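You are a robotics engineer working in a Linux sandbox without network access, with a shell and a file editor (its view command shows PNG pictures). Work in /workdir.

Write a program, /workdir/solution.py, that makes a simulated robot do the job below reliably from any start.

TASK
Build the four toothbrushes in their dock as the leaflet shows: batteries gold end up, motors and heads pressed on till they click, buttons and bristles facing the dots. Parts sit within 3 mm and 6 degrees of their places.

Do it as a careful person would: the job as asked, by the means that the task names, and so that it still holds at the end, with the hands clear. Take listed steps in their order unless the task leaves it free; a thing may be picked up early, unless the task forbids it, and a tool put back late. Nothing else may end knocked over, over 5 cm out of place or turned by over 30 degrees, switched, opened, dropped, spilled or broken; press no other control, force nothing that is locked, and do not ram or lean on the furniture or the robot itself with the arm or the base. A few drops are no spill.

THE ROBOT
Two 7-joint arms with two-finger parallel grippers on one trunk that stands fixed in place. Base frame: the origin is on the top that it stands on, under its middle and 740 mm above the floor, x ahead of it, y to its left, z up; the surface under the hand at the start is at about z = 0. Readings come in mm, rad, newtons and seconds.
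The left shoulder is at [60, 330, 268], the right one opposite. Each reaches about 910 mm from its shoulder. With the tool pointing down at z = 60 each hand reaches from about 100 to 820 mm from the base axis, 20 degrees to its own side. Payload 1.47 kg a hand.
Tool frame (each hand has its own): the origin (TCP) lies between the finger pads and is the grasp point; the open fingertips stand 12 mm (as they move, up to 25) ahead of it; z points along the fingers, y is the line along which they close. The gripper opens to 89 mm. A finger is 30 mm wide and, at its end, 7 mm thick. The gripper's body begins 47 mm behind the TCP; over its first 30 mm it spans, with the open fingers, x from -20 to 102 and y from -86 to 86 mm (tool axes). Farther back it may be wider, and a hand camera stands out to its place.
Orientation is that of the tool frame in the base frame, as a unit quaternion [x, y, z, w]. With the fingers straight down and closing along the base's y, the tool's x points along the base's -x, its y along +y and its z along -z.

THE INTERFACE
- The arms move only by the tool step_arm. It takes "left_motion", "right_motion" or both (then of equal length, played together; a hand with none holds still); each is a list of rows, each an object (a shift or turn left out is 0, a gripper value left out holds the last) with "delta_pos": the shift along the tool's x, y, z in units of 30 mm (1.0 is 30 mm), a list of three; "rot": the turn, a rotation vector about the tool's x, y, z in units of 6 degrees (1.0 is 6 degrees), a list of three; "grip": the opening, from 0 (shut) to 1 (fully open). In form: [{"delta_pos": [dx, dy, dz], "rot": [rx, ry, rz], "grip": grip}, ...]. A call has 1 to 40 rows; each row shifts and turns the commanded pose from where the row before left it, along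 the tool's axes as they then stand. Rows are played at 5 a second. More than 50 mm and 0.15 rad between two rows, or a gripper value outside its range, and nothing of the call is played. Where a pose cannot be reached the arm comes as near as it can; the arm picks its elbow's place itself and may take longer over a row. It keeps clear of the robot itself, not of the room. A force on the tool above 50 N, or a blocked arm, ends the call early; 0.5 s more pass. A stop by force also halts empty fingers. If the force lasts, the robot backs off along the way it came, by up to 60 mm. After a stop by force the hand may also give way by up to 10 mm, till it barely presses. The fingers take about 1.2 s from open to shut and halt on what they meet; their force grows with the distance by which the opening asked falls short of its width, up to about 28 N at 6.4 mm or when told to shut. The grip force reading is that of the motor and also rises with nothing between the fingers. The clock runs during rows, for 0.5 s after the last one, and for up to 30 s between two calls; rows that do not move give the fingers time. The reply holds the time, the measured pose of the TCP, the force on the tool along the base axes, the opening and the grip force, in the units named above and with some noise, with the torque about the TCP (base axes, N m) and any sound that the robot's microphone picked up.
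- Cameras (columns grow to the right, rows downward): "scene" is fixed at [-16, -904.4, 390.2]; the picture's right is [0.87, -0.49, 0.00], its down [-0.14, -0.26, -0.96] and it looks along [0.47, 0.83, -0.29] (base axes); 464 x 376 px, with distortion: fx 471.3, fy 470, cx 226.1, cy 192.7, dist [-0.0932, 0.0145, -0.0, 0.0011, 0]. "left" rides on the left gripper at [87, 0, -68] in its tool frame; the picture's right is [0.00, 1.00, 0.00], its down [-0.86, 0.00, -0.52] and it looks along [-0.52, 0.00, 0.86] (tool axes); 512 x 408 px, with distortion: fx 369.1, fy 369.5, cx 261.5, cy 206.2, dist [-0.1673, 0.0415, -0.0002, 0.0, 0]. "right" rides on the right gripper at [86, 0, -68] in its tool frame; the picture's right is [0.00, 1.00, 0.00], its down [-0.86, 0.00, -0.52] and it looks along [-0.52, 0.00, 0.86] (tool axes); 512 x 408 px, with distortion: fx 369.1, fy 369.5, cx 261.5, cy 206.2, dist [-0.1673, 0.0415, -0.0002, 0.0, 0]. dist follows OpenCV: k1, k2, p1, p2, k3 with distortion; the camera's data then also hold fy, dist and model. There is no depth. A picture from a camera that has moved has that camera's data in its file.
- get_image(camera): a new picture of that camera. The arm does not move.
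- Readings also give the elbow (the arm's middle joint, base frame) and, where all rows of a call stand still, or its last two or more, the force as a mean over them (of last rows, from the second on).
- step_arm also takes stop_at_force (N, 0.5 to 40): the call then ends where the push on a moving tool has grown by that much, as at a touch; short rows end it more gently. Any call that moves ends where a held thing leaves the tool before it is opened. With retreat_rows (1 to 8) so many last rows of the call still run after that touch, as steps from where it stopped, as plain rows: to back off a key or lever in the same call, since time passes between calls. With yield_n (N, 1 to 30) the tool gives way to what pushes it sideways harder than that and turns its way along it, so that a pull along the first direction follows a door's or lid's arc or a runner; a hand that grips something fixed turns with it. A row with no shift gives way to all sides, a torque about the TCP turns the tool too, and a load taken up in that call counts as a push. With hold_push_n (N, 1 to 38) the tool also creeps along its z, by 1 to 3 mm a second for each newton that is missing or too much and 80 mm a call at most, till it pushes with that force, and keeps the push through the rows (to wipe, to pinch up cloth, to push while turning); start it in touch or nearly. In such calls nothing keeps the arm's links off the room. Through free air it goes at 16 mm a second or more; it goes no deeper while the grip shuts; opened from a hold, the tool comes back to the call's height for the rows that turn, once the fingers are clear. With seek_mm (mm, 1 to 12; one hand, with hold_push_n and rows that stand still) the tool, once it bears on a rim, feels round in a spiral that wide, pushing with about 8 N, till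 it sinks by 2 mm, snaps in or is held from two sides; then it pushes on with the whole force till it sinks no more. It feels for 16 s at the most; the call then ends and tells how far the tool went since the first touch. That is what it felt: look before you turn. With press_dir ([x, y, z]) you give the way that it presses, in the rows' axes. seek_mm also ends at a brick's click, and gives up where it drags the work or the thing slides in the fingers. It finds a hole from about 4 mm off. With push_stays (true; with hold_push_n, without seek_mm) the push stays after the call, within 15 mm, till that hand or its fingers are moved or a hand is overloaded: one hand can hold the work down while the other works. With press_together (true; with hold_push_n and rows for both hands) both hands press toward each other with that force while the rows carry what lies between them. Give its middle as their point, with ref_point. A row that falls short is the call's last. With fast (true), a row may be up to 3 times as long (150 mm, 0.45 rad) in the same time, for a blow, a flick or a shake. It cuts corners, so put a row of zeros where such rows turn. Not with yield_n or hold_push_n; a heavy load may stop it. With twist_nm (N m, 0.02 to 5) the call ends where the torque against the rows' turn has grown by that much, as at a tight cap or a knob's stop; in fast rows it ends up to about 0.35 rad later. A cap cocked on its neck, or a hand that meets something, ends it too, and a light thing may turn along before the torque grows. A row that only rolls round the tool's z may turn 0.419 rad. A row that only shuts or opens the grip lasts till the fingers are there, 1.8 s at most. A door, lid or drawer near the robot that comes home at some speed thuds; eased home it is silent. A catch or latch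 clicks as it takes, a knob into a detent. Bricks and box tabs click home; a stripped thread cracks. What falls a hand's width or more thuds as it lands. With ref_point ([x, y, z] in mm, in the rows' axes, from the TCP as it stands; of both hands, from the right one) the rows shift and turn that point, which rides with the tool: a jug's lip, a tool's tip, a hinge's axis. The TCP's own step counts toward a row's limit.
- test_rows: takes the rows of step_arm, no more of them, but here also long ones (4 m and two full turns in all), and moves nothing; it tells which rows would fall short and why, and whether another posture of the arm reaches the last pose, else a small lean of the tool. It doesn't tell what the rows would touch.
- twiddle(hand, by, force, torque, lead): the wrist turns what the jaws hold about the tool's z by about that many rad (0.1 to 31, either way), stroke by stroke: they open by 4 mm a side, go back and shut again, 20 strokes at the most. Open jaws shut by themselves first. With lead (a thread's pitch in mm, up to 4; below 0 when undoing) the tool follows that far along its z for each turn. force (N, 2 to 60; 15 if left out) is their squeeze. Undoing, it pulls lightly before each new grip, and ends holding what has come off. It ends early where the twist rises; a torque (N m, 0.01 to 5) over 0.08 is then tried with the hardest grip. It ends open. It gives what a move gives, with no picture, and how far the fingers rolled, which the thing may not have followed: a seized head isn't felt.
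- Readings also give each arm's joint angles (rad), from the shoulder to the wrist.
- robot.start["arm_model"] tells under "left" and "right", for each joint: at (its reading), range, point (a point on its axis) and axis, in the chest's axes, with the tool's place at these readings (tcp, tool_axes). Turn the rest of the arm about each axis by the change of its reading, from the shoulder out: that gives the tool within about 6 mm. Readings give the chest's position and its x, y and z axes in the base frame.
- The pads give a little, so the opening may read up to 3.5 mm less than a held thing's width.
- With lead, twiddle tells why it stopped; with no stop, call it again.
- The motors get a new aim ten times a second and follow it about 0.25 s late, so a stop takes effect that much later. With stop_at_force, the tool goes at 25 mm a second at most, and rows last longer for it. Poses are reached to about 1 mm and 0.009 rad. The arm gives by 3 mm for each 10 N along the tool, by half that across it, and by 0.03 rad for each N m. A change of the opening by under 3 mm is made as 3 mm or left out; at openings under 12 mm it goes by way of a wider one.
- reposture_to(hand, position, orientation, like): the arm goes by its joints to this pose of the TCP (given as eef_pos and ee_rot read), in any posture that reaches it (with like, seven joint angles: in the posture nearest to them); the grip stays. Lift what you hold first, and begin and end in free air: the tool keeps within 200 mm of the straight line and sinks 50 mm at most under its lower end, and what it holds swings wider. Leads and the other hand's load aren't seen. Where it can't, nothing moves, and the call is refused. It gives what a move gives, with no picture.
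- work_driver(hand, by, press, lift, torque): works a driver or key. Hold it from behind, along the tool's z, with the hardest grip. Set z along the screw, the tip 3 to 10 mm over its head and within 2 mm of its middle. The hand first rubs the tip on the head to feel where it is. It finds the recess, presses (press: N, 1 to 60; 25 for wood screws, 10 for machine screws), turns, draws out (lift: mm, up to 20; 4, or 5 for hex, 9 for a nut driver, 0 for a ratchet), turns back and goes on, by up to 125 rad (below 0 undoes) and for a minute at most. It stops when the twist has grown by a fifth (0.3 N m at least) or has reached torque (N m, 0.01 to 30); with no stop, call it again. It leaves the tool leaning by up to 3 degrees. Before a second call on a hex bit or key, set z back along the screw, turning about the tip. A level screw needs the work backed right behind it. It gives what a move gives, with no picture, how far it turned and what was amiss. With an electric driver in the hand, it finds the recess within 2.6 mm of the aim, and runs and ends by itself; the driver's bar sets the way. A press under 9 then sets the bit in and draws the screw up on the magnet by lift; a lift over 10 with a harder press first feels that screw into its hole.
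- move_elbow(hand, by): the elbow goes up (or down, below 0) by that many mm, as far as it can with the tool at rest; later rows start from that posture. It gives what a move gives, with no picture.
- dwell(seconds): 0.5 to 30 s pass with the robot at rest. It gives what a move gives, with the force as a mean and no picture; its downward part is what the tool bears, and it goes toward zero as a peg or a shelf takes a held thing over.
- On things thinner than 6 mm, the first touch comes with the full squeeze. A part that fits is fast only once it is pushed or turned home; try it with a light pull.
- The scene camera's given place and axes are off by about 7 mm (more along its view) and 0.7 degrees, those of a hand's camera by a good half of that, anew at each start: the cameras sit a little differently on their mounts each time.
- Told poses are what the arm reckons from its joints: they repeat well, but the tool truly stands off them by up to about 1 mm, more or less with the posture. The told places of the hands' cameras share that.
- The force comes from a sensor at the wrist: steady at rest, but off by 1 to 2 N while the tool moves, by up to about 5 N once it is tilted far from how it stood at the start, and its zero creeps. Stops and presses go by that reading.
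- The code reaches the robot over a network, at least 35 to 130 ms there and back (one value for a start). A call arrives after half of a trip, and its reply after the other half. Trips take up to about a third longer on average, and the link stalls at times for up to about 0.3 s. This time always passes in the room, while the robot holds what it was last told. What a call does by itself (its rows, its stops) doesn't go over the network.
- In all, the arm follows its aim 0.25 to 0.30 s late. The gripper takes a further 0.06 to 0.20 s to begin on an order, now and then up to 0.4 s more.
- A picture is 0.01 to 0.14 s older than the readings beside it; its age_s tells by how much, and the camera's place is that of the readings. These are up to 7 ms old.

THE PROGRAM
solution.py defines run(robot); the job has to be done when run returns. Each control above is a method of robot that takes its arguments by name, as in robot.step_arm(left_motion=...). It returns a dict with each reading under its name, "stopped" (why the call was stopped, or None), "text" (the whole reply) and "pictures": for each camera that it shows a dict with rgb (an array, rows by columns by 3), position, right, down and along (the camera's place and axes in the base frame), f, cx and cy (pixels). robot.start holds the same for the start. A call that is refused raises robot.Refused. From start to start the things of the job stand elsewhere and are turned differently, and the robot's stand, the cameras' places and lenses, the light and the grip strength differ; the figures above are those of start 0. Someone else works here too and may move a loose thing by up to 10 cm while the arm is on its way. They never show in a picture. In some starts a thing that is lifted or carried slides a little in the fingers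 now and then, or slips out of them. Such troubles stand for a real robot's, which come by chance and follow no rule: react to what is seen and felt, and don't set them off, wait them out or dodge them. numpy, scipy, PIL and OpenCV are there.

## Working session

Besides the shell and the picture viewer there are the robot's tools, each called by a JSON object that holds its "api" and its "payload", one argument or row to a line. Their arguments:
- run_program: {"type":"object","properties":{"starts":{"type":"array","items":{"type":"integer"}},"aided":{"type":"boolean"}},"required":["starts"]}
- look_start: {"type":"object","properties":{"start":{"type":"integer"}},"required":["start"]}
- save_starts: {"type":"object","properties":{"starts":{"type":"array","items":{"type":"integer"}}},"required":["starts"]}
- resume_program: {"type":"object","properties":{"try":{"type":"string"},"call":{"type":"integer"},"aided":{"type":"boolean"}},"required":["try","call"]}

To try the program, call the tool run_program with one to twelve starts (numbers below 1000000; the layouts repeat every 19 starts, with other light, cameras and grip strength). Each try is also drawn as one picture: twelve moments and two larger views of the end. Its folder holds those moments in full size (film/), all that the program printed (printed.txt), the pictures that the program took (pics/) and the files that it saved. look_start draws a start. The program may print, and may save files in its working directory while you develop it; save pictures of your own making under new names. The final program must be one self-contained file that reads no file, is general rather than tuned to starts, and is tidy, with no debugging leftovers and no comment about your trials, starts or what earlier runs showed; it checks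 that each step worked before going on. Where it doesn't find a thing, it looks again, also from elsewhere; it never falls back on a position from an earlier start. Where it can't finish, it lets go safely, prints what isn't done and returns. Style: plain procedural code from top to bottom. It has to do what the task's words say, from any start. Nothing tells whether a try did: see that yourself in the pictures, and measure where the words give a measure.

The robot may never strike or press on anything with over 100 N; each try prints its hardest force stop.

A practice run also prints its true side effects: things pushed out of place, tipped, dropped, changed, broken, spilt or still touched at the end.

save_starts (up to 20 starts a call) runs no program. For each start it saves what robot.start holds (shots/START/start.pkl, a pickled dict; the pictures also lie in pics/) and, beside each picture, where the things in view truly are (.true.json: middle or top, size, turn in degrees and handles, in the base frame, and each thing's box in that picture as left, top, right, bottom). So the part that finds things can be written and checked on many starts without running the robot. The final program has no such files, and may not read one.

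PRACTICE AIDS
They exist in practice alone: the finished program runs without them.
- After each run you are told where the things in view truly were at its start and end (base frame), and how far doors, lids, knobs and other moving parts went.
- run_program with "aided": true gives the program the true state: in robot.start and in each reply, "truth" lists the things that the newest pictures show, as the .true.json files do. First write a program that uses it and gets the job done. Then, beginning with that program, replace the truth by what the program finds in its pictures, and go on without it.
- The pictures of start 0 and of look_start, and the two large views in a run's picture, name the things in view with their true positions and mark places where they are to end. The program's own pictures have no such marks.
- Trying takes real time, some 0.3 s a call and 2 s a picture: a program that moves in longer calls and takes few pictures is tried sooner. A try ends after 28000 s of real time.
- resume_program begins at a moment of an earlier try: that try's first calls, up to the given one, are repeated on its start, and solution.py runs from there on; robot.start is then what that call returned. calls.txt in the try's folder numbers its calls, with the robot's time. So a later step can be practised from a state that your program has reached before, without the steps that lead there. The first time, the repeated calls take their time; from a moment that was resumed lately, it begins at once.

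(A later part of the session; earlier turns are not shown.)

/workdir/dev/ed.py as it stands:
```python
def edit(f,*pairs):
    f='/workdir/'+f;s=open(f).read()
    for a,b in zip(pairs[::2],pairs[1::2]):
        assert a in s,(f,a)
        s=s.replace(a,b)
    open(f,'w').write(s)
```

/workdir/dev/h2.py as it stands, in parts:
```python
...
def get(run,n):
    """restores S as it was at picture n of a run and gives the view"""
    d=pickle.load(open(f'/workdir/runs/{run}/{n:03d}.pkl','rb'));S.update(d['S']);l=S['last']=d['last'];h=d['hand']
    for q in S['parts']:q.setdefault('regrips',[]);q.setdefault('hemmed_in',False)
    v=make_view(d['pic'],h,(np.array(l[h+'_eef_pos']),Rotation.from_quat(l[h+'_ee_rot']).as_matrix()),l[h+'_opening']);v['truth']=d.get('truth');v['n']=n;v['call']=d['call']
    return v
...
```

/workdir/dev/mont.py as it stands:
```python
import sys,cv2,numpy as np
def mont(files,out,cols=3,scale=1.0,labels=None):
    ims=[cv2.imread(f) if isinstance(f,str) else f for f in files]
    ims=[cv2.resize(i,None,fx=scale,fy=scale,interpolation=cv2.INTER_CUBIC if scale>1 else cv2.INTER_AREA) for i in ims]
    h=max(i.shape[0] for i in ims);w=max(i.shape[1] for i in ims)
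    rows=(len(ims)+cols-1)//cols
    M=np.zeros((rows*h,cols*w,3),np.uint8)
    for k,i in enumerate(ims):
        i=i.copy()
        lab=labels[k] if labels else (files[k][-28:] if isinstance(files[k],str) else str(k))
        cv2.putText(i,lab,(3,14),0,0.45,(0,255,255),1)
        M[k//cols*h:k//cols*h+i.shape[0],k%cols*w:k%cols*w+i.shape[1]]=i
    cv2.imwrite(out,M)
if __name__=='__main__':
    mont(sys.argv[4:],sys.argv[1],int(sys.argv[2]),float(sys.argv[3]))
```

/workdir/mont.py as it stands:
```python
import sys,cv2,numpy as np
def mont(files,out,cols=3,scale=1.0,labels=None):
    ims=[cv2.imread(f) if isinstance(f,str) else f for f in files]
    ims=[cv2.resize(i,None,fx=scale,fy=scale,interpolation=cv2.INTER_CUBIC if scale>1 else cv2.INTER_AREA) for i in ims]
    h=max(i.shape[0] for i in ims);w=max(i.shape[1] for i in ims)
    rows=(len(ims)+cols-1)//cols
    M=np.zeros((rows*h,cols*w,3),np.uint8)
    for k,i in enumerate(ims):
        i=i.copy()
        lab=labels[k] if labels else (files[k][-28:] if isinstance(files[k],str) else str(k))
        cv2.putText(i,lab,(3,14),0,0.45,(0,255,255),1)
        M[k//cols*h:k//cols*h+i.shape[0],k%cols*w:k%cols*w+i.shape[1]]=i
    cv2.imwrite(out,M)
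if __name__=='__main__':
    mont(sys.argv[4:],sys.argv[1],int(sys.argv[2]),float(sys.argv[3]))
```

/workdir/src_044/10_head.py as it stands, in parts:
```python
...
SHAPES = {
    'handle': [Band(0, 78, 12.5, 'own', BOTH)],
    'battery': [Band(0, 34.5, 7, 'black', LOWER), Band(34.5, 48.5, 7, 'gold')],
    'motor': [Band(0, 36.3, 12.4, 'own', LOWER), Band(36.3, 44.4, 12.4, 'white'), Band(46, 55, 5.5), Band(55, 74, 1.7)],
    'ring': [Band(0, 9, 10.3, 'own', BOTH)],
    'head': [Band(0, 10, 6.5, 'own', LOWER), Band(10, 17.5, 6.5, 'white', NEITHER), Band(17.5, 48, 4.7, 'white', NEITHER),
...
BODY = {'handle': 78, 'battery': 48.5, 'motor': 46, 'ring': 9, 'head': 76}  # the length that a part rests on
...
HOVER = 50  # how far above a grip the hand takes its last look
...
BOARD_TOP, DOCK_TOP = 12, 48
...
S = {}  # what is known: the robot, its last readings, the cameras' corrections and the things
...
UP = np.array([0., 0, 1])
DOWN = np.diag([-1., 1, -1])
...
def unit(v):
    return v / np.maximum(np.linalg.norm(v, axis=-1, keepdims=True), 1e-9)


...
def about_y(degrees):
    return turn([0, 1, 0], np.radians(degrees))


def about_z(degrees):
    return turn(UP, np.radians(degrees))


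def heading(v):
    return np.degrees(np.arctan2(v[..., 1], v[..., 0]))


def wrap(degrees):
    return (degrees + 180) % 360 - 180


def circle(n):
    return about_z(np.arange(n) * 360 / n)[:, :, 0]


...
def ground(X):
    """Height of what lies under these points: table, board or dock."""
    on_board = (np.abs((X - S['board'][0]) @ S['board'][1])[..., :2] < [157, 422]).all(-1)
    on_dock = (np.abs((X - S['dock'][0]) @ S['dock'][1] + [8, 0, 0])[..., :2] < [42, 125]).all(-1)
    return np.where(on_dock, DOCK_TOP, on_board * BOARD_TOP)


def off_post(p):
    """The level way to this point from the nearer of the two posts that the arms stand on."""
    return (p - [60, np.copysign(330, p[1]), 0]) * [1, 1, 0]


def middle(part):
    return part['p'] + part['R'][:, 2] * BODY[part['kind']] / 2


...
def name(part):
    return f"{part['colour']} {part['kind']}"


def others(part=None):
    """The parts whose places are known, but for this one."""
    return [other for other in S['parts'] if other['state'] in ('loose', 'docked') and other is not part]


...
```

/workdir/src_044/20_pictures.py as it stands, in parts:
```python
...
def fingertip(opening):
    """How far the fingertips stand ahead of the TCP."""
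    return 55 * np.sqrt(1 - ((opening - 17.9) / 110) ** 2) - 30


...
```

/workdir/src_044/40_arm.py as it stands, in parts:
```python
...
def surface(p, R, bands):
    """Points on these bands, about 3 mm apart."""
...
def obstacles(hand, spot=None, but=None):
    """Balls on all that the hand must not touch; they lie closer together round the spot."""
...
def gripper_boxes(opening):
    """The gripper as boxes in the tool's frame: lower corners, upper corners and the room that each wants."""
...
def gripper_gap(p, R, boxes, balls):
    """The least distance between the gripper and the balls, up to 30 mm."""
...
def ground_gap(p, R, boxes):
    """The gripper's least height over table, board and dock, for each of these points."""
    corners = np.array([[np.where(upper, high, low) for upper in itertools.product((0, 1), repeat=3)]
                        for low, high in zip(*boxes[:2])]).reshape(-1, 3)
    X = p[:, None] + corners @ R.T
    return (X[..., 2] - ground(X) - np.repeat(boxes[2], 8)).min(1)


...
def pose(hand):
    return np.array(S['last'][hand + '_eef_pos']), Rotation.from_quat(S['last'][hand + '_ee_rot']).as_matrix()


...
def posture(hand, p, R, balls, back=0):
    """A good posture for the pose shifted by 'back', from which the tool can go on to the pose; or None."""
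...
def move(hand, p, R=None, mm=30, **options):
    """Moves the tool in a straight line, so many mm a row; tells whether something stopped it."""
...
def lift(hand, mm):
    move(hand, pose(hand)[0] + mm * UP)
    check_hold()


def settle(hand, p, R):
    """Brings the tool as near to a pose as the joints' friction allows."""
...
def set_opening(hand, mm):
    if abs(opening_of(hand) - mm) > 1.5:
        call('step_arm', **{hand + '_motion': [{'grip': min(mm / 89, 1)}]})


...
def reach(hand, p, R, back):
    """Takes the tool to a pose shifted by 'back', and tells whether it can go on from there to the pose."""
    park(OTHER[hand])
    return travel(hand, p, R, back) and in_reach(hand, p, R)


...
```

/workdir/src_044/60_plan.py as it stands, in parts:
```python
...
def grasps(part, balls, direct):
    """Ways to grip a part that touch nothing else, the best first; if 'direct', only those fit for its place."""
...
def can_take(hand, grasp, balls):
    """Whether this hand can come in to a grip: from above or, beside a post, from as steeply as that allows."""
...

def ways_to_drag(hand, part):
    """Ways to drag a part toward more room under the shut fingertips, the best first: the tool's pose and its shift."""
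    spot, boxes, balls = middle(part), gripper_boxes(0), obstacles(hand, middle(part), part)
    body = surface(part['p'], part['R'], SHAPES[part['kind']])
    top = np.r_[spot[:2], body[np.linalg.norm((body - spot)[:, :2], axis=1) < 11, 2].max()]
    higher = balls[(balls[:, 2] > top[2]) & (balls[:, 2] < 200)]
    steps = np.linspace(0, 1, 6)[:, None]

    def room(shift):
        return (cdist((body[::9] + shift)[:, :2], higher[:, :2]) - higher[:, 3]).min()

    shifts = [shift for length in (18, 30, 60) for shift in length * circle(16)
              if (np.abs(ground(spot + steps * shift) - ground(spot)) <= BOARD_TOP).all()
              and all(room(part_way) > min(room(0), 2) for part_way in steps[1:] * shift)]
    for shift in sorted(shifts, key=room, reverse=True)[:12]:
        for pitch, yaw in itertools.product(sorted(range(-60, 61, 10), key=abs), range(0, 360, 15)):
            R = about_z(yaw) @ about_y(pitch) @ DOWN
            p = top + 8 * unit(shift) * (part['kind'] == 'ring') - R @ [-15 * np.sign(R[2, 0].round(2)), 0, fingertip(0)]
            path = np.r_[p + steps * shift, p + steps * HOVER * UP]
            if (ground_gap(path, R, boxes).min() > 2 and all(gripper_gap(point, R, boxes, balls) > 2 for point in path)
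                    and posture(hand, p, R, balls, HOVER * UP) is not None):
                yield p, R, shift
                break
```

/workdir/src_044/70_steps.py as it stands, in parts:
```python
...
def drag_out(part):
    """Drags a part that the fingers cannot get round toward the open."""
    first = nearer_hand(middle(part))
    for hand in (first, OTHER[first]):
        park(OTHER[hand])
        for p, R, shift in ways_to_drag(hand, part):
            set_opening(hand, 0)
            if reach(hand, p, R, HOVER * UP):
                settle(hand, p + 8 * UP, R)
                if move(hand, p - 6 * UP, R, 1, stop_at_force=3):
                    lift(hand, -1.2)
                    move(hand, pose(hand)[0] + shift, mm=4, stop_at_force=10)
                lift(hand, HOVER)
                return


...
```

View /workdir/v/a.png

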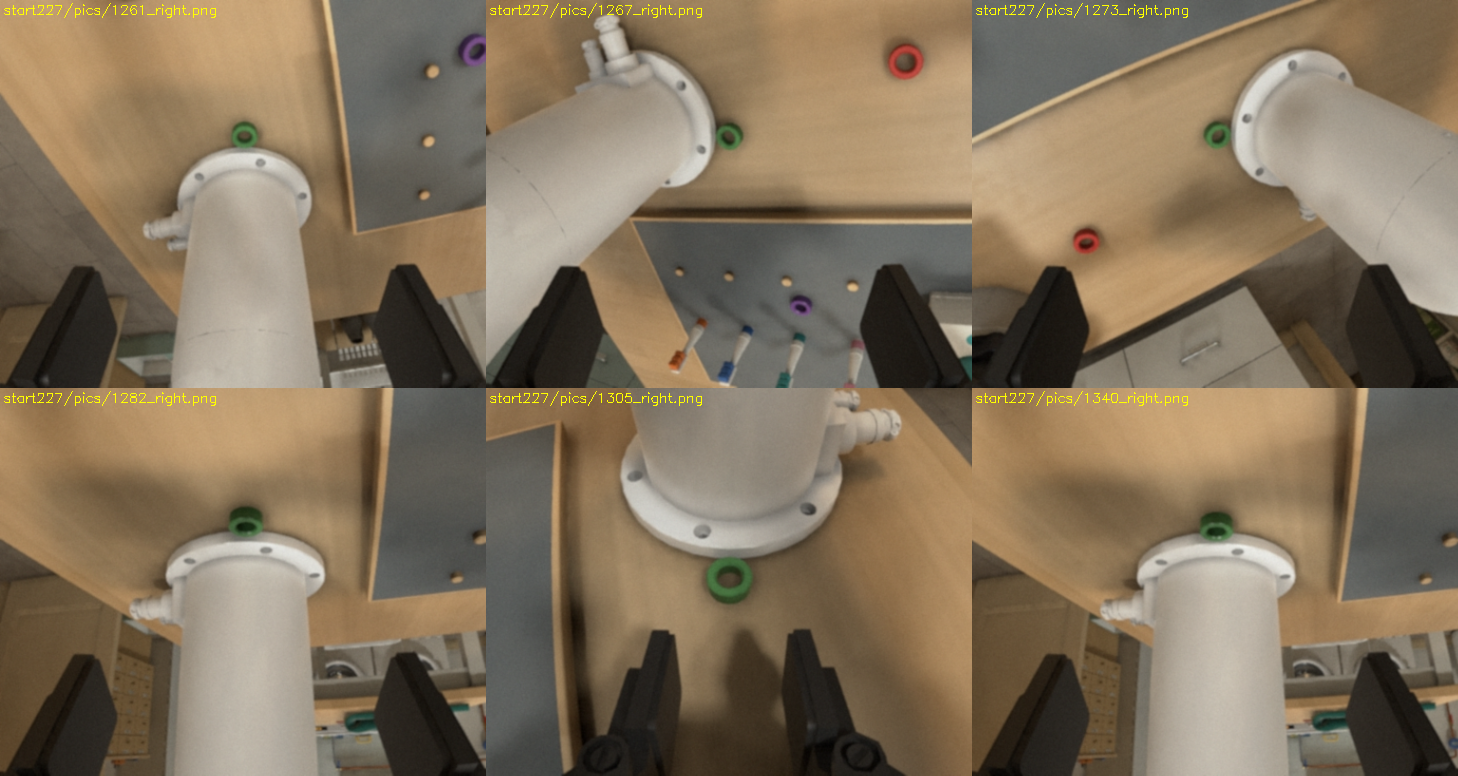

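```bash
cd /workdir && for d in runs/*; do s=${d##*start}; if [ $((10#$s % 19)) -eq 18 ]; then echo $d $(ls $d | grep -c pkl); fi; done; cat h2.py 2>/dev/null || cat dev/h2.py; ls dev; df -h /workdir | tail -1
```

```text
runs/008_start37 23
runs/021_start75 203
runs/024_start94 213
runs/025_start94 12
runs/028_start94 15
runs/029_start94 14
runs/033_start94 24
runs/034_start113 442
runs/043_start208 0
runs/045_start227 0
exec(open('/workdir/dev/h1.py').read())
def get(run,n):
    """restores S as it was at picture n of a run and gives the view"""
    d=pickle.load(open(f'/workdir/runs/{run}/{n:03d}.pkl','rb'));S.update(d['S']);l=S['last']=d['last'];h=d['hand']
    for q in S['parts']:q.setdefault('regrips',[]);q.setdefault('hemmed_in',False)
    v=make_view(d['pic'],h,(np.array(l[h+'_eef_pos']),Rotation.from_quat(l[h+'_ee_rot']).as_matrix()),l[h+'_opening']);v['truth']=d.get('truth');v['n']=n;v['call']=d['call']
    return v
def heldpose(v):
    q=S['held'];f,t=q['grasp']['in_hand'];return {**q,'p':v['tool'][0]+v['tool'][1]@f,'R':v['tool'][1]@t}
def gam(im,g=0.7):return (255*(im/255.)**g).astype(np.uint8)
base.py
build.sh
c1.py
c2.py
c3.py
c5.py
c6.py
c7.py
cal0.py
cal1.py
cal2.py
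cal3.py
cam.py
cols.pkl
dk.py
dock.py
e1.py
e2.py
e3.py
e3b.py
ed.py
f1.py
f1.sh
f2.py
faults.py
fix.pkl
g1.py
g10.py
g2.py
g3.py
g4.py
g5.py
g6.py
g7.py
g8.py
g9.py
h0.py
h1.py
h2.py
kin.py
lib.py
m1.py
m2.py
m3.py
mem.py
mk2.py
mkres.py
mktruth.py
mont.py
o1.py
o2.py
p1.py
q1.py
q10.py
q11.py
q12.py
q13.py
q14.py
q15.py
q2.py
q20.py
q3.py
q30.py
q4.py
q5.py
q6.py
q7.py
q8.py
q9.py
r1.py
r2.py
s1.py
s10.py
s11.py
s12.py
s13.py
s14.py
s15.py
s16.py
s17.py
s18.py
s19.py
s2.py
s3.py
s4.py
s5.py
s6.py
s7.py
s8.py
s9.py
sheet.py
t1.py
t2.py
t3.py
t4.py
t5.py
t6.py
t_heads.py
trace.py
truth.pkl
vf.py
/dev/vda        252G   16G   66G  20% /
```

```bash
cd /workdir && grep -n "green ring" runs/021_start75/log.txt runs/024_start94/log.txt runs/034_start113/log.txt | cut -c1-230 | head -60; cat dev/h1.py dev/faults.py dev/mkres.py; cat dev/s19.py
```

```text
runs/021_start75/log.txt:388:[1735|180] > install green ring
runs/021_start75/log.txt:389:[1735|180]  > inspect green ring
runs/021_start75/log.txt:390:[1747|182]   refine green ring (view,view) -> None score 0.62 mid [  80.8 -257.3    4.5] tilt 0 head 0 T[0.2 1.3 0.5] tilt 0 yaw 146.0
runs/021_start75/log.txt:395:[1757|182] > recover green ring
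runs/021_start75/log.txt:396:[1757|182] > install green ring
runs/021_start75/log.txt:397:[1757|182]  > inspect green ring
runs/021_start75/log.txt:399:[1781|184]   refine green ring (view,view) -> None score 0.62 mid [  80.8 -257.3    4.5] tilt 0 head 0 T[0.2 1.3 0.5] tilt 0 yaw 146.0
runs/021_start75/log.txt:401:[1805|184]   TROUBLE pick there is no way to grip the green ring
runs/021_start75/log.txt:402:[1805|184]  TROUBLE install there is no way to grip the green ring
runs/021_start75/log.txt:403:[1805|184] > recover green ring
runs/021_start75/log.txt:404:[1805|184] > install green ring
runs/021_start75/log.txt:405:[1805|184]  > make_room green ring
runs/021_start75/log.txt:406:[1805|184]  > inspect green ring
runs/021_start75/log.txt:407:[1821|186]   refine green ring (view,view) -> None score 0.64 mid [  80.7 -257.3    4.5] tilt 0 head 0 T[0.3 1.3 0.5] tilt 0 yaw 146.0
runs/021_start75/log.txt:409:[1844|186]   TROUBLE pick there is no way to grip the green ring
runs/021_start75/log.txt:410:[1844|186]  TROUBLE install there is no way to grip the green ring
runs/021_start75/log.txt:411:[1844|186] > recover green ring
runs/021_start75/log.txt:412:[1844|186] > install green ring
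runs/021_start75/log.txt:413:[1844|186]  > make_room green ring
runs/021_start75/log.txt:414:[1844|186]  > inspect green ring
runs/021_start75/log.txt:415:[1860|188]   refine green ring (view,view) -> None score 0.63 mid [  80.7 -257.3    4.5] tilt 0 head 0 T[0.3 1.3 0.5] tilt 0 yaw 146.0
runs/021_start75/log.txt:417:[1883|188]   TROUBLE pick there is no way to grip the green ring
runs/021_start75/log.txt:418:[1883|188]  TROUBLE install there is no way to grip the green ring
runs/021_start75/log.txt:419:[1883|188] > recover green ring
runs/021_start75/log.txt:420:[1883|188] > install green ring
runs/021_start75/log.txt:421:[1883|188]  > make_room green ring
runs/021_start75/log.txt:422:[1883|188]  > inspect green ring
runs/021_start75/log.txt:423:[1899|190]   refine green ring (view,view) -> None score 0.64 mid [  80.8 -257.3    4.5] tilt 0 head 0 T[0.2 1.3 0.5] tilt 0 yaw 146.0
runs/021_start75/log.txt:425:[1922|190]   TROUBLE pick there is no way to grip the green ring
runs/021_start75/log.txt:426:[1922|190]  TROUBLE install there is no way to grip the green ring
runs/021_start75/log.txt:427:[1922|190] > recover green ring
runs/021_start75/log.txt:428:[1922|190] > install green ring
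runs/021_start75/log.txt:429:[1922|190]  > make_room green ring
runs/021_start75/log.txt:430:[1922|190]  > inspect green ring
runs/021_start75/log.txt:431:[1938|192]   refine green ring (view,view) -> None score 0.64 mid [  80.6 -257.5    4.5] tilt 0 head 0 T[0.4 1.5 0.5] tilt 0 yaw 146.0
runs/021_start75/log.txt:436:[1948|192] > recover green ring
runs/021_start75/log.txt:437:[1948|192] > install green ring
runs/021_start75/log.txt:438:[1948|192]  > inspect green ring
runs/021_start75/log.txt:439:[1967|194]   refine green ring (view,view) -> None score 0.64 mid [  80.6 -257.3    4.5] tilt 0 head 0 T[0.4 1.3 0.5] tilt 0 yaw 146.0
runs/021_start75/log.txt:441:[1990|194]   TROUBLE pick there is no way to grip the green ring
runs/021_start75/log.txt:442:[1990|194]  TROUBLE install there is no way to grip the green ring
runs/021_start75/log.txt:443:[1990|194] > recover green ring
runs/024_start94/log.txt:323:[1102|155] > install green ring
runs/024_start94/log.txt:324:[1102|155]  > inspect green ring
runs/024_start94/log.txt:325:[1145|160]   TROUBLE inspect the green ring was not found
runs/024_start94/log.txt:326:[1145|160]  TROUBLE install the green ring was not found
runs/024_start94/log.txt:327:[1145|160] > recover green ring
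runs/024_start94/log.txt:345:[1208|167] > install green ring
runs/024_start94/log.txt:346:[1208|167]  > inspect green ring
runs/024_start94/log.txt:347:[1250|172]   TROUBLE inspect the green ring was not found
runs/024_start94/log.txt:348:[1250|172]  TROUBLE install the green ring was not found
runs/024_start94/log.txt:349:[1250|172] > recover green ring
runs/024_start94/log.txt:350:[1250|172] > install green ring
runs/024_start94/log.txt:351:[1250|172]  > inspect green ring
runs/024_start94/log.txt:352:[1290|177]   TROUBLE inspect the green ring was not found
runs/024_start94/log.txt:353:[1290|177]  TROUBLE install the green ring was not found
runs/024_start94/log.txt:354:[1290|177] > recover green ring
runs/024_start94/log.txt:355:[1290|177] > install green ring
runs/024_start94/log.txt:356:[1290|177]  > inspect green ring
runs/024_start94/log.txt:357:[1311|180]   refine green ring (view,view) -> None score 0.65 mid [  80.6 -257.6    4.5] tilt 0 head 0 T[0.4 1.6 0.5] tilt 0 yaw 146.0
import glob,sys,pickle,time
for f in sorted(glob.glob('/workdir/src/[1-8]*.py')):exec(compile(open(f).read(),f,'exec'))
np.set_printoptions(precision=2,suppress=True,linewidth=170)
sys.path.insert(0,'/workdir/dev')
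from mont import mont
TR=pickle.load(open('/workdir/dev/truth.pkl','rb'))
def dockof(s):
    hd=[t for t in TR[s%19] if t['name']=='pink brush head'][0]['centre'];return np.array([hd[0]-30,hd[1]+190,48.])
def load(f):
    d=pickle.load(open(f,'rb'));l=d['last'];h=d['hand']
    v=make_view(d['pic'],h,(np.array(l[h+'_eef_pos']),Rotation.from_quat(l[h+'_ee_rot']).as_matrix()),l[h+'_opening']);v['f']=f;v['truth']=d.get('truth')
    return v
def bgr(v): return v['rgb'][:,:,::-1].copy()
def draw(im,v,part,col=(0,255,0),k=1):
    for b in SHAPES[part['kind']]:
        pts=outline(b,part['p'][None],part['R'][None],v['p'],12)[0][0]
        for u in project(v,pts):cv2.circle(im,(int((u[0]+.5)*k),int((u[1]+.5)*k)),0 if k==1 else 1,col,-1)
def setup(s):
    FIX=pickle.load(open('/workdir/dev/fix.pkl','rb'))
    S.update(mount=FIX[s],white={},dock=(dockof(s),np.eye(3)),board=(dockof(s)+[32,0,-36],np.eye(3)),cloths=[],decoys=[],held=None,parts=[])
    V=[load(f) for f in sorted(glob.glob(f'/workdir/runs/00[78]_start{s}/*_[ds]*.pkl'))]
    for h in('left','right'):balance(h,[v for v in V if v['hand']==h])
    return V


# ---- development: drops parts near the dock on purpose
_carry=carry_to_place
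_F={}
def carry_to_place(part):
    if not _F:
        _F['rng']=np.random.default_rng(int(abs(S['robot'].start['left_eef_pos'][0])*1000))
        _F['todo']={(k,int(h)) for k,n in _DROPS for h in _F['rng'].permutation(4)[:n]}
    v=_carry(part);key=(part['kind'],part['hole'])
    if key in _F['todo']:
        _F['todo'].remove(key);h=part['hand'];r=_F['rng']
        move(h,pose(h)[0]+[r.uniform(-50,70),r.uniform(-30,30)+30*SIDE[h],25])
        note('FAULT drop',name(part),pose(h)[0]);set_opening(h,part['grasp']['width']+12);call('dwell',seconds=0.5);close_on(h,0);check_hold()
    return v
_DROPS=[('handle',1),('battery',1),('motor',1),('ring',2),('head',2)]
_pick=pick
_G={}
def pick(part,*a):
    if not _G:
        _G['rng']=np.random.default_rng(int(abs(S['robot'].start['right_eef_pos'][0])*1000))
        _G['todo']={(k,int(h)) for k,n in _DROPS2 for h in _G['rng'].permutation(4)[:n]}
    d=_pick(part,*a);key=(part['kind'],part['hole'])
    if key in _G['todo']:
        _G['todo'].remove(key);h=part['hand'];r=_G['rng']
        up=r.uniform(0,70);lift(h,up)
        if up>40 and np.linalg.norm(off_post(pose(h)[0]))>200:move(h,pose(h)[0]+[r.uniform(-30,10),-r.uniform(0,60)*SIDE[h],0],stop_at_force=4)
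        note('FAULT early drop',name(part),pose(h)[0]);set_opening(h,part['grasp']['width']+12);call('dwell',seconds=0.5);close_on(h,0);check_hold()
    return d
_DROPS2=[('handle',1),('battery',1),('motor',1),('ring',1),('head',2)]
_DROPS=[('battery',1),('motor',1),('ring',1),('head',2)]
_wrap('drag_out',True)
# usage: mkres.py run_suffix:picture[:name,name] ...; builds a solution.py that goes on from any of these pictures
import sys,glob,pickle,base64,subprocess
ALL=[]
for a in sys.argv[1:]:
    a=a.split(':');r=glob.glob(f'/workdir/runs/*{a[0]}')[-1];n=int(a[1])
    d=pickle.load(open(f'{r}/{n:03d}.pkl','rb'))
    calls=[l.split()[0] for l in open(r+'/calls.txt') if 'get_image' in l]
    ALL.append((d['last']['t'],d['S'],a[2].split(',') if a[2:] else []));print(r.split('/')[-1],'call',calls[n-1])
subprocess.run('bash /workdir/dev/build.sh',shell=True)
open('/workdir/solution.py','a').write('''
import base64
_ALL=pickle.loads(base64.b64decode(%r))
def get_bearings():
    S.update(_SAVED)
    for q in S['parts']:q['setbacks']=0
_inst=install
def install(part):
    if part['done'] or (_ONLY and not any(o in name(part)+str(part['hole']) for o in _ONLY)):return
    if part['setbacks']>1:return
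    _inst(part)
_run2=run
def run(robot):
    global _SAVED,_ONLY
    _,_SAVED,_ONLY=min(_ALL,key=lambda a:abs(a[0]-robot.start['t']))
    robot.start.update({'arm_model':_SAVED['model'],'chest position':_SAVED['chest']})
    _run2(robot)
'''%base64.b64encode(pickle.dumps(ALL)).decode())
exec(open('/workdir/dev/h2.py').read())
ims=[]
for a in sys.argv[1:]:
    run,n=a.split(':');n=int(n);V=[get(run,k) for k in range(n-2,n+1)];q=S['at_work'];S['decoys']=[]
    f=search(q,V,middle(q),(30,30));print(a,name(q),f['score'],middle({**q,**f}),tilt_of(f),f['R'][:,0])
    q.update(f);refine(q,V);print('   ',middle(q),tilt_of(q),shows(q,V))
    for v in V:im=gam(bgr(v));draw(im,v,q);ims.append(im)
mont(ims,'/workdir/v/a.png',3)
```

```bash
cd /workdir && grep -n "green ring" runs/024_start94/log.txt runs/034_start113/log.txt runs/033_start94/log.txt runs/029_start94/log.txt| cut -c1-230 | sed -n '17,70p'; cat > dev/g20.py <<'E'
exec(open('/workdir/dev/h2.py').read())
import re
L=open('/workdir/runs/024_start94/log.txt').read().split('\n')
v=get('024_start94',180)
q=[q for q in S['parts'] if name(q)=='green ring'][0]
for o in S['parts']:o.setdefault('setbacks',0)
hand='right'
for r,b in itertools.product((73,74,75.5,77,80),(74,)):
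  for tight in (False,True):
    q.update(p=np.array([60,-330,0])+r*about_z(b)[:,0],R=np.eye(3),state='loose',hemmed_in=tight,setbacks=0)
    balls=obstacles(hand,middle(q))
    G=grasps(q,balls,False)
    print(r,b,tight,len(G))
    for g in G[:4]:
        f,t=g['in_hand'];R=g['R']
        print('    cost %.1f yaw %.0f pitch %.0f'%(g['cost'],wrap(heading(R[:,1])-90-b),np.degrees(np.arcsin(R[2,0]))),'foot',f,'op',g['opening'],'gap',round(gripper_gap(g['p'],R,gripper_boxes(g['opening']),balls),1),can_take(hand,g,balls),g.get('back'))
E
export OMP_NUM_THREADS=1 OPENBLAS_NUM_THREADS=1; time python3 dev/g20.py
```

```text
runs/024_start94/log.txt:356:[1290|177]  > inspect green ring
runs/024_start94/log.txt:357:[1311|180]   refine green ring (view,view) -> None score 0.65 mid [  80.6 -257.6    4.5] tilt 0 head 0 T[0.4 1.6 0.5] tilt 0 yaw 146.0
runs/024_start94/log.txt:361:[1323|180] > recover green ring
runs/024_start94/log.txt:362:[1323|180] > install green ring
runs/024_start94/log.txt:363:[1323|180]  > inspect green ring
runs/024_start94/log.txt:364:[1367|185]   TROUBLE inspect the green ring was not found
runs/024_start94/log.txt:365:[1367|185]  TROUBLE install the green ring was not found
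runs/024_start94/log.txt:366:[1367|185] > recover green ring
runs/024_start94/log.txt:367:[1367|185] > install green ring
runs/024_start94/log.txt:368:[1367|185]  > inspect green ring
runs/024_start94/log.txt:369:[1407|190]   TROUBLE inspect the green ring was not found
runs/024_start94/log.txt:370:[1407|190]  TROUBLE install the green ring was not found
runs/024_start94/log.txt:371:[1407|190] > recover green ring
runs/024_start94/log.txt:372:[1407|190] > install green ring
runs/024_start94/log.txt:373:[1407|190]  > inspect green ring
runs/024_start94/log.txt:374:[1447|195]   TROUBLE inspect the green ring was not found
runs/024_start94/log.txt:375:[1447|195]  TROUBLE install the green ring was not found
runs/024_start94/log.txt:376:[1447|195] > recover green ring
runs/034_start113/log.txt:336:[1714|323]   find_parts (view,view,view,view) (yellow ring,blue head,pink motor,green ring) -> None ri:62 he:35 mo:25 ri:58 he:29 mo:58 ri:62 he:29 mo:61 ri:56 he:28
runs/034_start113/log.txt:472:[2147|379] > install green ring
runs/034_start113/log.txt:473:[2147|379]  > inspect green ring
runs/034_start113/log.txt:474:[2172|383]   refine green ring (view,view,view,view) -> None score 0.72 mid [  80.8 -256.2    4.5] tilt 0 head 0 T[0.2 0.2 0.5] tilt 0 yaw 146.0
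runs/034_start113/log.txt:475:[2189|384]   refine green ring (view) 1 -> None score 0.72 mid [  82.2 -255.5    4.5] tilt 0 head 0 T[-1.2 -0.5  0.5] tilt 0 yaw 146.0
runs/034_start113/log.txt:476:[2189|384]   shows green ring (view) -> 0.55 
runs/034_start113/log.txt:478:[2194|384]  pick green ring -> False right in_hand [-15.3   0.   25.9] axis [ 49.6   0.  -28.7] cost 9.9 R(yaw 75.0 pitch 60.0) op 20.8
runs/034_start113/log.txt:479:[2194|384]  > set_down green ring
runs/034_start113/log.txt:480:[2196|385]   fit_held green ring view -> None d [ 0.  -0.1  0. ] foot [-15.3   0.   25.9] T[-0.8 -0.5  0.5] tilt 0 yaw 146.0 vs 0
runs/034_start113/log.txt:481:[2208|385]   let_go green ring loose -> None [ 394.9 -139.9   15.3] tilt 22.1
runs/034_start113/log.txt:482:[2208|385]  > inspect green ring
runs/034_start113/log.txt:483:[2221|388]   refine green ring (view,view,view) -> None score 0.69 mid [ 394.4 -139.4   16.4] tilt 0 head 0 T[0.6 0.4 0.6] tilt 0 yaw 74.0
runs/034_start113/log.txt:484:[2228|389]   refine green ring (view) 1 -> None score 0.69 mid [ 393.9 -139.3   16.4] tilt 0 head 0 T[1.1 0.3 0.6] tilt 0 yaw 74.0
runs/034_start113/log.txt:485:[2228|389]   shows green ring (view) -> 0.54 
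runs/034_start113/log.txt:487:[2236|389]  pick green ring -> True right in_hand [ 0.   0.  25.4] axis [  0.    0.  -57.3] cost 0.3 R(yaw 0.0 pitch 0.0) op 20.8
runs/034_start113/log.txt:488:[2236|389]  > insert green ring
runs/034_start113/log.txt:489:[2241|390]   fit_held green ring view -> None d [0.  0.2 0. ] foot [ 0.   0.  25.4] T[ 0.1 -0.3  0.3] tilt 1 yaw 74.0 vs 0
runs/034_start113/log.txt:491:[2241|390]   fit_target green ring view -> ([279.   51.1   0. ],True) 
runs/034_start113/log.txt:492:[2245|391]   fit_held green ring view -> None d [-0.   0.2 -0. ] foot [ 0.   0.  25.4] T[-0.1  0.1 -0. ] tilt 1 yaw 74.0 vs 0
runs/034_start113/log.txt:493:[2245|391]   fit_target green ring view -> ([279.3  51.1   0. ],True) 
runs/034_start113/log.txt:494:[2250|391]  let_go green ring docked -> None [279.1  50.9 144. ] tilt 0.1
runs/034_start113/log.txt:496:[2254|392]   seated green ring [-0.1  1.  -1.5] 0.77 0.99
runs/034_start113/log.txt:497:[2254|392]  is_seated green ring -> True  T[-0.8  0.1  0.5] tilt 0 yaw 74.0
runs/033_start94/log.txt:28:[120|12] > install green ring
runs/033_start94/log.txt:29:[120|12]  > inspect green ring
runs/033_start94/log.txt:30:[142|15]   refine green ring (view,view,view) -> None score 0.70 mid [  80.6 -257.7    4.5] tilt 0 head 0 T[0.4 1.7 0.5] tilt 0 yaw 146.0
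runs/033_start94/log.txt:31:[158|16]   refine green ring (view) 1 -> None score 0.70 mid [  81.2 -256.7    4.5] tilt 0 head 0 T[-0.2  0.7  0.5] tilt 0 yaw 146.0
runs/033_start94/log.txt:32:[158|16]   shows green ring (view) -> 0.55 
runs/033_start94/log.txt:34:[162|16]  pick green ring -> False right in_hand [-14.9   0.   28.1] axis [ 49.6   0.  -28.7] cost 12.1 R(yaw 75.0 pitch 60.0) op 19.9
runs/033_start94/log.txt:35:[162|16]  > set_down green ring
runs/033_start94/log.txt:36:[164|17]   fit_held green ring view -> None d [0. 0. 0.] foot [-14.9   0.   28.1] T[-0.7 -1.   0.3] tilt 1 yaw 151.0 vs 0
runs/033_start94/log.txt:37:[176|17]   let_go green ring loose -> None [ 393.8 -120.9   15.9] tilt 21.9
runs/033_start94/log.txt:38:[176|17]  > inspect green ring
runs/033_start94/log.txt:39:[192|20]   refine green ring (view,view,view) -> None score 0.68 mid [ 389.7 -121.7   16.5] tilt 0 head 0 T[0.3 0.7 0.5] tilt 0 yaw 73.0
runs/033_start94/log.txt:40:[199|21]   refine green ring (view) 1 -> None score 0.68 mid [ 390.  -121.6   16.5] tilt 0 head 0 T[-0.   0.6  0.5] tilt 0 yaw 73.0
runs/033_start94/log.txt:41:[199|21]   shows green ring (view) -> 0.54 
73 74 False 0
73 74 True 2
    cost 12.7 yaw 16 pitch 60 foot [-14.46   0.83  27.73] op 36.6 gap 1.5 False [ 0.   21.13 45.32]
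    cost 12.7 yaw 1 pitch 60 foot [-14.4    0.05  27.83] op 36.6 gap 1.4 True [12.5  46.65 12.94]
74 74 False 2
    cost 12.8 yaw 16 pitch 60 foot [-14.46   0.83  28.73] op 36.6 gap 2.2 False [ 0.   21.13 45.32]
    cost 12.8 yaw 1 pitch 60 foot [-14.4    0.05  28.83] op 36.6 gap 2.1 True [12.5  46.65 12.94]
74 74 True 4
    cost 11.6 yaw 1 pitch 53 foot [-13.74   0.05  28.1 ] op 36.6 gap 1.9 True [12.5  46.65 12.94]
    cost 11.9 yaw 16 pitch 53 foot [-13.81   0.83  28.01] op 36.6 gap 1.3 False [ 0.   38.3  32.14]
    cost 12.4 yaw 16 pitch 60 foot [-14.46   0.83  27.73] op 36.6 gap 2.0 False [ 0.   21.13 45.32]
    cost 12.4 yaw 1 pitch 60 foot [-14.4    0.05  27.83] op 36.6 gap 2.0 True [12.5  46.65 12.94]
75.5 74 False 2
    cost 12.3 yaw 1 pitch 60 foot [-14.4    0.05  28.83] op 36.6 gap 3.1 True [12.5  46.65 12.94]
    cost 12.3 yaw 16 pitch 60 foot [-14.46   0.83  28.73] op 36.6 gap 3.1 False [ 0.   21.13 45.32]
75.5 74 True 6
    cost 9.3 yaw -179 pitch -30 foot [ 5.65 -0.05 31.38] op 36.6 gap 2.9 False [12.5  46.65 12.94]
    cost 9.9 yaw -179 pitch -38 foot [10.36 -0.05 29.38] op 36.6 gap 2.7 True [12.5  46.65 12.94]
    cost 11.1 yaw 1 pitch 53 foot [-13.74   0.05  28.1 ] op 36.6 gap 2.8 True [12.5  46.65 12.94]
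    cost 11.1 yaw 16 pitch 53 foot [-13.81   0.83  28.01] op 36.6 gap 2.8 False [ 0.   38.3  32.14]
77 74 False 4
    cost 9.8 yaw 16 pitch 60 foot [-15.9   -0.    26.23] op 36.6 gap 2.2 False [ 0.   21.13 45.32]
    cost 9.8 yaw 1 pitch 60 foot [-15.9    0.    26.23] op 36.6 gap 2.1 True [12.5  46.65 12.94]
    cost 11.8 yaw 1 pitch 60 foot [-14.4    0.05  28.83] op 36.6 gap 4.1 True [12.5  46.65 12.94]
    cost 11.8 yaw 16 pitch 60 foot [-14.46   0.83  28.73] op 36.6 gap 4.1 False [ 0.   21.13 45.32]
77 74 True 10
    cost 8.6 yaw 1 pitch 53 foot [-15.57  -0.    25.72] op 36.6 gap 1.9 True [12.5  46.65 12.94]
    cost 8.9 yaw 16 pitch 53 foot [-15.57  -0.    25.72] op 36.6 gap 1.3 False [ 0.   38.3  32.14]
    cost 9.0 yaw -179 pitch -30 foot [ 5.65 -0.05 31.38] op 36.6 gap 3.6 False [12.5  46.65 12.94]
    cost 9.3 yaw -179 pitch -38 foot [10.36 -0.05 29.38] op 36.6 gap 3.9 True [12.5  46.65 12.94]
80 74 False 7
    cost 8.8 yaw 1 pitch 60 foot [-15.9    0.    26.23] op 36.6 gap 4.1 True [12.5  46.65 12.94]
    cost 8.8 yaw 16 pitch 60 foot [-15.9   -0.    26.23] op 36.6 gap 4.1 False [ 0.   21.13 45.32]
    cost 9.9 yaw -179 pitch -30 foot [11.65 -0.05 29.38] op 36.6 gap 2.3 False [12.5  46.65 12.94]
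    cost 10.7 yaw 1 pitch 60 foot [-14.4    0.05  28.83] op 36.6 gap 6.3 True [ 9.91 37.   32.14]
80 74 True 20
    cost 6.0 yaw -179 pitch -30 foot [ 8.25  0.   29.88] op 36.6 gap 3.6 False [12.5  46.65 12.94]
    cost 6.3 yaw -179 pitch -38 foot [12.74  0.   27.55] op 36.6 gap 3.9 True [12.5  46.65 12.94]
    cost 7.6 yaw 1 pitch 53 foot [-15.57  -0.    25.72] op 36.6 gap 3.7 True [12.5  46.65 12.94]
    cost 7.7 yaw 16 pitch 53 foot [-15.57  -0.    25.72] op 36.6 gap 3.7 False [ 0.   38.3  32.14]
real	2m54.925s
user	2m54.308s
sys	0m0.100s
```

```bash
cd /workdir && cat > /tmp/e.py <<'E'
exec(open('dev/ed.py').read())
s=open('src/60_plan.py').read()
i=s.index('def ways_to_drag')
s=s[:i]+'''def ways_to_drag(hand, part):
    """Ways to drag a part toward more room under the shut fingertips, the best first: a pose just over it, and the shift."""
    spot, boxes, balls = middle(part), gripper_boxes(0), obstacles(hand, middle(part), part)
    body = surface(part['p'], part['R'], SHAPES[part['kind']])
    top = np.r_[spot[:2], body[np.linalg.norm((body - spot)[:, :2], axis=1) < 11, 2].max()]
    higher = balls[(balls[:, 2] > top[2]) & (balls[:, 2] < 200)]
    steps = np.linspace(0, 1, 6)[:, None]

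    def room(shift):
        return (cdist((body[::9] + shift)[:, :2], higher[:, :2]) - higher[:, 3]).min()

    shifts = [shift for length in (18, 30, 60) for shift in length * circle(16)
              if np.isin(ground(spot) - ground(spot + steps * shift), (0, BOARD_TOP)).all()
              and all(room(part_way) > min(room(0), 2) for part_way in steps[1:] * shift)]
    for shift in sorted(shifts, key=room, reverse=True)[:12]:
        touch, ways = top + 8 * unit(shift) * (part['kind'] == 'ring' and abs(part['R'][2, 2]) > 0.9), []
        for pitch, yaw in itertools.product(range(-60, 61, 10), range(0, 360, 15)):
            R = about_z(yaw) @ about_y(pitch) @ DOWN
            p = touch - R @ [-15 * np.sign(pitch), 0, fingertip(0)]
            gap = min(gripper_gap(point, R, boxes, balls) for point in (p, p + 8 * UP))
            if (gap > 2 and ground_gap(p + steps * shift, R, boxes).min() > 2
                    and all(gripper_gap(p + part_way, R, boxes, balls) > 2 for part_way in steps[1:] * shift)):
                ways.append({'cost': abs(pitch) / 20 - min(gap, 8), 'p': p + 8 * UP, 'R': R, 'opening': 0, 'shift': shift})
        yield from itertools.islice((way for way in sorted(ways, key=lambda way: way['cost'])[:20] if can_take(hand, way, balls)), 3)
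'''
open('src/60_plan.py','w').write(s)
edit('src/70_steps.py','''        for p, R, shift in ways_to_drag(hand, part):
            set_opening(hand, 0)
            if reach(hand, p, R, HOVER * UP):
                settle(hand, p + 8 * UP, R)
                if move(hand, p - 6 * UP, R, 1, stop_at_force=3):
                    lift(hand, -1.2)
                    move(hand, pose(hand)[0] + shift, mm=4, stop_at_force=10)
                lift(hand, HOVER)
                return
''','''        for way in ways_to_drag(hand, part):
            set_opening(hand, 0)
            if reach(hand, way['p'], way['R'], way['back']):
                settle(hand, way['p'], way['R'])
                if move(hand, way['p'] - 14 * UP, way['R'], 1, stop_at_force=3):
                    lift(hand, -1.2)
                    move(hand, pose(hand)[0] + way['shift'], mm=4, stop_at_force=10)
                lift(hand, 10)
                move(hand, pose(hand)[0] + way['back'])
                return
''')
E
python3 /tmp/e.py; cat > dev/g21.py <<'E'
exec(open('/workdir/dev/h2.py').read())
v=get('024_start94',180)
for o in S['parts']:o.setdefault('setbacks',0)
hand='right'
for kind,r,b,rot in (('ring',72.8,74,None),('ring',72.8,100,None),('battery',69.5,74,90),('battery',87,74,0),('motor',75,74,90),('head',69,74,90),('handle',75,90,90)):
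    q=[q for q in S['parts'] if name(q)=='green ring'][0] if kind=='ring' else q
    q['kind']=kind
    R=np.eye(3) if rot is None else about_z(b+rot)@about_y(90)
    c=np.array([60,-330,0])+r*about_z(b)[:,0]+UP*(4.5 if rot is None else SHAPES[kind][0].radius)
    q.update(p=c-R[:,2]*BODY[kind]/2,R=R,state='loose',hemmed_in=True,setbacks=0)
    t=time.time();print(kind,r,b)
    for g in itertools.islice(ways_to_drag(hand,q),4):
        R=g['R'];print('    cost %.1f yaw %.0f pitch %.0f'%(g['cost'],wrap(heading(R[:,1])-90-b),np.degrees(np.arcsin(R[2,0]))),g['shift'],g['back'],'%.1f s'%(time.time()-t))
    print('   %.1f s'%(time.time()-t))
E
export OMP_NUM_THREADS=1 OPENBLAS_NUM_THREADS=1; time python3 dev/g21.py; top -bn1 | head -12
```

```text
ring 72.8 74
   3.6 s
ring 72.8 100
    cost 0.7 yaw 65 pitch 60 [-22.96  55.43   0.  ] [-46.65  12.5   12.94] 0.4 s
    cost 0.2 yaw 65 pitch 60 [ 0. 60.  0.] [-46.65  12.5   12.94] 0.7 s
    cost 0.7 yaw 65 pitch 60 [-11.48  27.72   0.  ] [-46.65  12.5   12.94] 2.4 s
    cost 0.2 yaw 65 pitch 60 [ 0. 30.  0.] [-46.65  12.5   12.94] 2.7 s
   2.7 s
battery 69.5 74
   4.0 s
battery 87 74
    cost 0.5 yaw -59 pitch 60 [ 0. 60.  0.] [46.65 12.5  12.94] 0.5 s
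    cost 0.5 yaw -59 pitch 60 [22.96 55.43  0.  ] [46.65 12.5  12.94] 0.9 s
    cost 0.5 yaw -59 pitch 60 [-22.96  55.43   0.  ] [46.65 12.5  12.94] 1.2 s
    cost 0.5 yaw -59 pitch 60 [42.43 42.43  0.  ] [46.65 12.5  12.94] 1.6 s
   1.6 s
motor 75 74
   3.6 s
head 69 74
   3.8 s
handle 75 90
   3.4 s
top - 22:56:53 up 15:23,  0 users,  load average: 0.56, 0.51, 0.71
Tasks: 78 total, 1 running, 77 sleep, 0 d-sleep, 0 stopped, 0 zombie
%Cpu(s):  0.0 us,  0.0 sy,  0.0 ni, 97.6 id,  0.0 wa,  0.0 hi,  2.4 si,  0.0 st 
MiB Mem :   3984.7 total,   3464.3 free,    396.9 used,    389.1 buff/cache     
MiB Swap:      0.0 total,      0.0 free,      0.0 used.   3587.8 avail Mem 

  PID USER      PR  NI    VIRT    RES    SHR S  %CPU  %MEM     TIME+ COMMAND
    1 root      10 -10   67352  14644   9956 S   0.0   0.4   5:46.10 process_a+
    2 root      20   0       0      0      0 S   0.0   0.0   0:00.01 kthreadd
    3 root      20   0       0      0      0 S   0.0   0.0   0:00.00 pool_work+
    4 root       0 -20       0      0      0 I   0.0   0.0   0:00.00 kworker/R+
    5 root       0 -20       0      0      0 I   0.0   0.0   0:00.00 kworker/R+
real	0m23.497s
user	0m23.342s
sys	0m0.092s
```

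```bash
cd /workdir && cat > dev/g22.py <<'E'
exec(open('/workdir/dev/h2.py').read())
v=get('024_start94',180)
for o in S['parts']:o.setdefault('setbacks',0)
hand='right'
print(S['board'][0],[ (name(o),middle(o).round()) for o in others() if np.linalg.norm(off_post(middle(o)))<250 and middle(o)[1]<0])
for kind,r,b,rot in (('ring',72.8,74,None),('battery',69.5,74,90),('motor',75,74,90)):
    q=[q for q in S['parts'] if name(q)=='green ring'][0] if kind=='ring' else q
    q['kind']=kind
    R=np.eye(3) if rot is None else about_z(b+rot)@about_y(90)
    c=np.array([60,-330,0])+r*about_z(b)[:,0]+UP*(4.5 if rot is None else SHAPES[kind][0].radius)
    q.update(p=c-R[:,2]*BODY[kind]/2,R=R,state='loose',hemmed_in=True,setbacks=0)
    balls=obstacles(hand,middle(q),q);boxes=gripper_boxes(0)
    top=c+UP*c[2]+8*about_z(b)[:,0]*(kind=='ring')
    print(kind)
    for pitch in (-60,-50,-40,-30,-20,20,30,40,50,60,70):
        row=''
        for yaw in range(-90,91,15):
            R=about_z(b+yaw+180*(pitch<0))@about_y(pitch)@DOWN
            p=top-R@[-15*np.sign(pitch),0,fingertip(0)]
            gap=min(gripper_gap(x,R,boxes,balls) for x in (p,p+8*UP));gg=ground_gap(p[None],R,boxes)[0]
            s='%5.1f'%gap+('g' if gg<2 else ' ')
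            if gap>2 and gg>2:
                w={'p':p+8*UP,'R':R,'opening':0};ok=can_take(hand,w,balls)
                s+='OK' if ok else ('p ' if posture(hand,w['p'],R,balls,w['back']) is None else 'w ')
            else:s+='  '
            row+=s
        print('%4d'%pitch,row)
E
export OMP_NUM_THREADS=1 OPENBLAS_NUM_THREADS=1; time python3 dev/g22.py
```

```text
[311.47  18.68  12.  ] [('green ring', array([  82., -254.,   10.])), ('purple ring', array([ 257., -223.,   16.]))]
ring
 -60 -22.0g  -15.3g   -5.0g   -3.6g   -5.0g   -5.0g   -4.9g   -4.8g   -4.7g   -5.0g   -3.9g   -2.8g  -13.3g  
 -50 -23.9g  -20.9g   -9.8g   -4.6g   -7.6g   -7.5g   -8.0g   -8.0g   -7.3g   -7.8g   -5.1g   -8.8g  -19.8g  
 -40 -32.0g  -22.0g  -16.3g   -8.2g   -8.1g   -8.5g   -8.8    -8.8    -8.3    -8.4    -7.3   -14.8   -26.3   
 -30 -36.8   -30.7   -22.0   -17.8    -9.0    -9.4    -9.8    -9.8    -9.2    -9.3   -16.2   -25.1   -34.4   
 -20 -36.9   -38.0   -36.0   -26.1   -22.0   -21.2   -17.8   -19.0   -22.1   -21.0   -31.2   -38.2   -36.9   
  20 -36.9   -38.0   -39.5   -32.2   -40.4   -58.9   -67.0   -67.0   -50.4   -33.1   -36.5   -39.4   -36.9   
  30 -36.8   -35.8   -29.5   -25.0   -40.4   -54.1   -52.8   -54.0   -49.1   -33.1   -23.4   -33.2   -35.9   
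  40 -35.7   -28.4   -20.7   -23.2   -29.9   -30.9   -27.6   -28.8   -31.3   -27.5   -19.1   -22.1   -32.5   
  50 -30.6   -21.5   -11.4    -9.9    -8.3    -7.5    -8.0    -8.0    -7.3    -9.3   -10.0    -9.7   -23.4   
  60 -22.0   -15.8    -4.0    -3.6    -5.0    -4.5    -4.9    -4.8    -4.7    -5.0    -3.9    -2.8   -13.9   
  70 -21.2g   -7.4g   -3.0g   -0.8g   -0.9g   -3.0g   -0.4    -0.2    -1.0    -0.8    -0.9    -0.6    -6.3   
battery
 -60 -22.0g  -20.1g  -12.0g  -13.8g  -15.5g  -14.3g  -14.4g  -15.1g  -14.7g  -13.8g  -14.4g  -13.0g  -18.2g  
 -50 -32.5g  -22.0g  -19.2g  -14.0g  -18.4g  -19.5g  -19.2g  -20.0g  -18.2g  -18.9g  -16.6g  -15.4g  -22.8g  
 -40 -43.0   -30.2   -22.0   -19.6   -18.4   -20.0   -19.9   -20.0   -19.0   -19.6   -16.6   -21.2   -34.9   
 -30 -48.0   -41.5   -29.7   -20.8   -19.9   -20.0   -20.0   -20.0   -20.0   -20.0   -21.1   -34.1   -44.5   
 -20 -48.2   -49.0   -46.5   -35.1   -33.1   -32.4   -29.0   -29.8   -33.2   -32.1   -39.6   -48.9   -48.2   
  20 -48.2   -49.0   -51.1   -41.7   -46.1   -61.9   -67.0   -67.0   -56.1   -41.1   -46.1   -50.9   -48.2   
  30 -48.0   -46.8   -39.2   -32.9   -46.1   -61.8   -62.7   -63.5   -56.1   -41.1   -31.4   -42.9   -47.1   
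  40 -46.7   -38.0   -25.2   -32.6   -40.5   -42.1   -38.8   -39.7   -42.4   -38.2   -29.1   -29.9   -41.9   
  50 -39.8   -25.4   -20.6   -21.2   -19.6   -19.5   -19.2   -20.0   -18.2   -20.4   -21.3   -19.9   -30.6   
  60 -28.0   -20.1   -12.0   -13.8   -15.5   -14.3   -14.4   -15.1   -14.7   -13.8   -14.4   -13.0   -18.2   
  70 -22.0g  -18.6g  -11.7g  -11.6g  -11.4g  -10.3   -10.8   -10.9   -11.8   -10.8   -10.8   -11.3   -16.5   
motor
 -60 -22.0g  -17.4g   -8.6g   -9.2g  -10.9g   -9.8g  -10.5g  -10.6g  -10.3g  -10.3g   -9.7g   -7.7g  -14.8g  
 -50 -30.4g  -22.0g  -14.9g  -10.0g  -13.7g  -13.5g  -13.6   -14.2   -12.8   -13.8   -11.2   -12.9   -22.0   
 -40 -38.7   -26.4   -19.0   -13.4   -15.7   -17.7   -17.3   -18.0   -17.0   -17.3   -12.0   -18.1   -31.7   
 -30 -42.6   -36.7   -25.5   -17.4   -15.7   -18.1   -17.8   -18.3   -17.6   -17.5   -17.7   -30.4   -39.8   
 -20 -42.7   -43.7   -41.6   -31.0   -27.8   -27.0   -23.6   -24.6   -27.9   -26.7   -35.8   -43.9   -42.7   
  20 -42.7   -43.7   -45.3   -37.2   -43.3   -60.4   -67.0   -67.0   -53.3   -37.2   -41.5   -45.2   -42.7   
  30 -42.6   -41.6   -34.7   -29.1   -43.3   -59.1   -58.6   -59.6   -53.2   -37.2   -27.8   -38.4   -41.7   
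  40 -41.5   -33.6   -21.2   -28.2   -35.4   -36.7   -33.4   -34.4   -37.0   -33.1   -24.3   -26.4   -37.6   
  50 -35.5   -22.0   -15.2   -15.7   -14.1   -13.5   -13.6   -14.2   -12.8   -15.0   -15.8   -14.4   -27.4   
  60 -25.4   -17.4    -8.6    -9.2   -10.9    -9.8   -10.5   -10.6   -10.3   -10.3    -9.7    -7.7   -15.5   
  70 -22.0   -13.1    -6.5    -6.6    -6.5    -6.3    -6.0    -5.9    -6.8    -6.0    -6.4    -6.3   -11.6   
real	0m1.388s
user	0m1.265s
sys	0m0.066s
```

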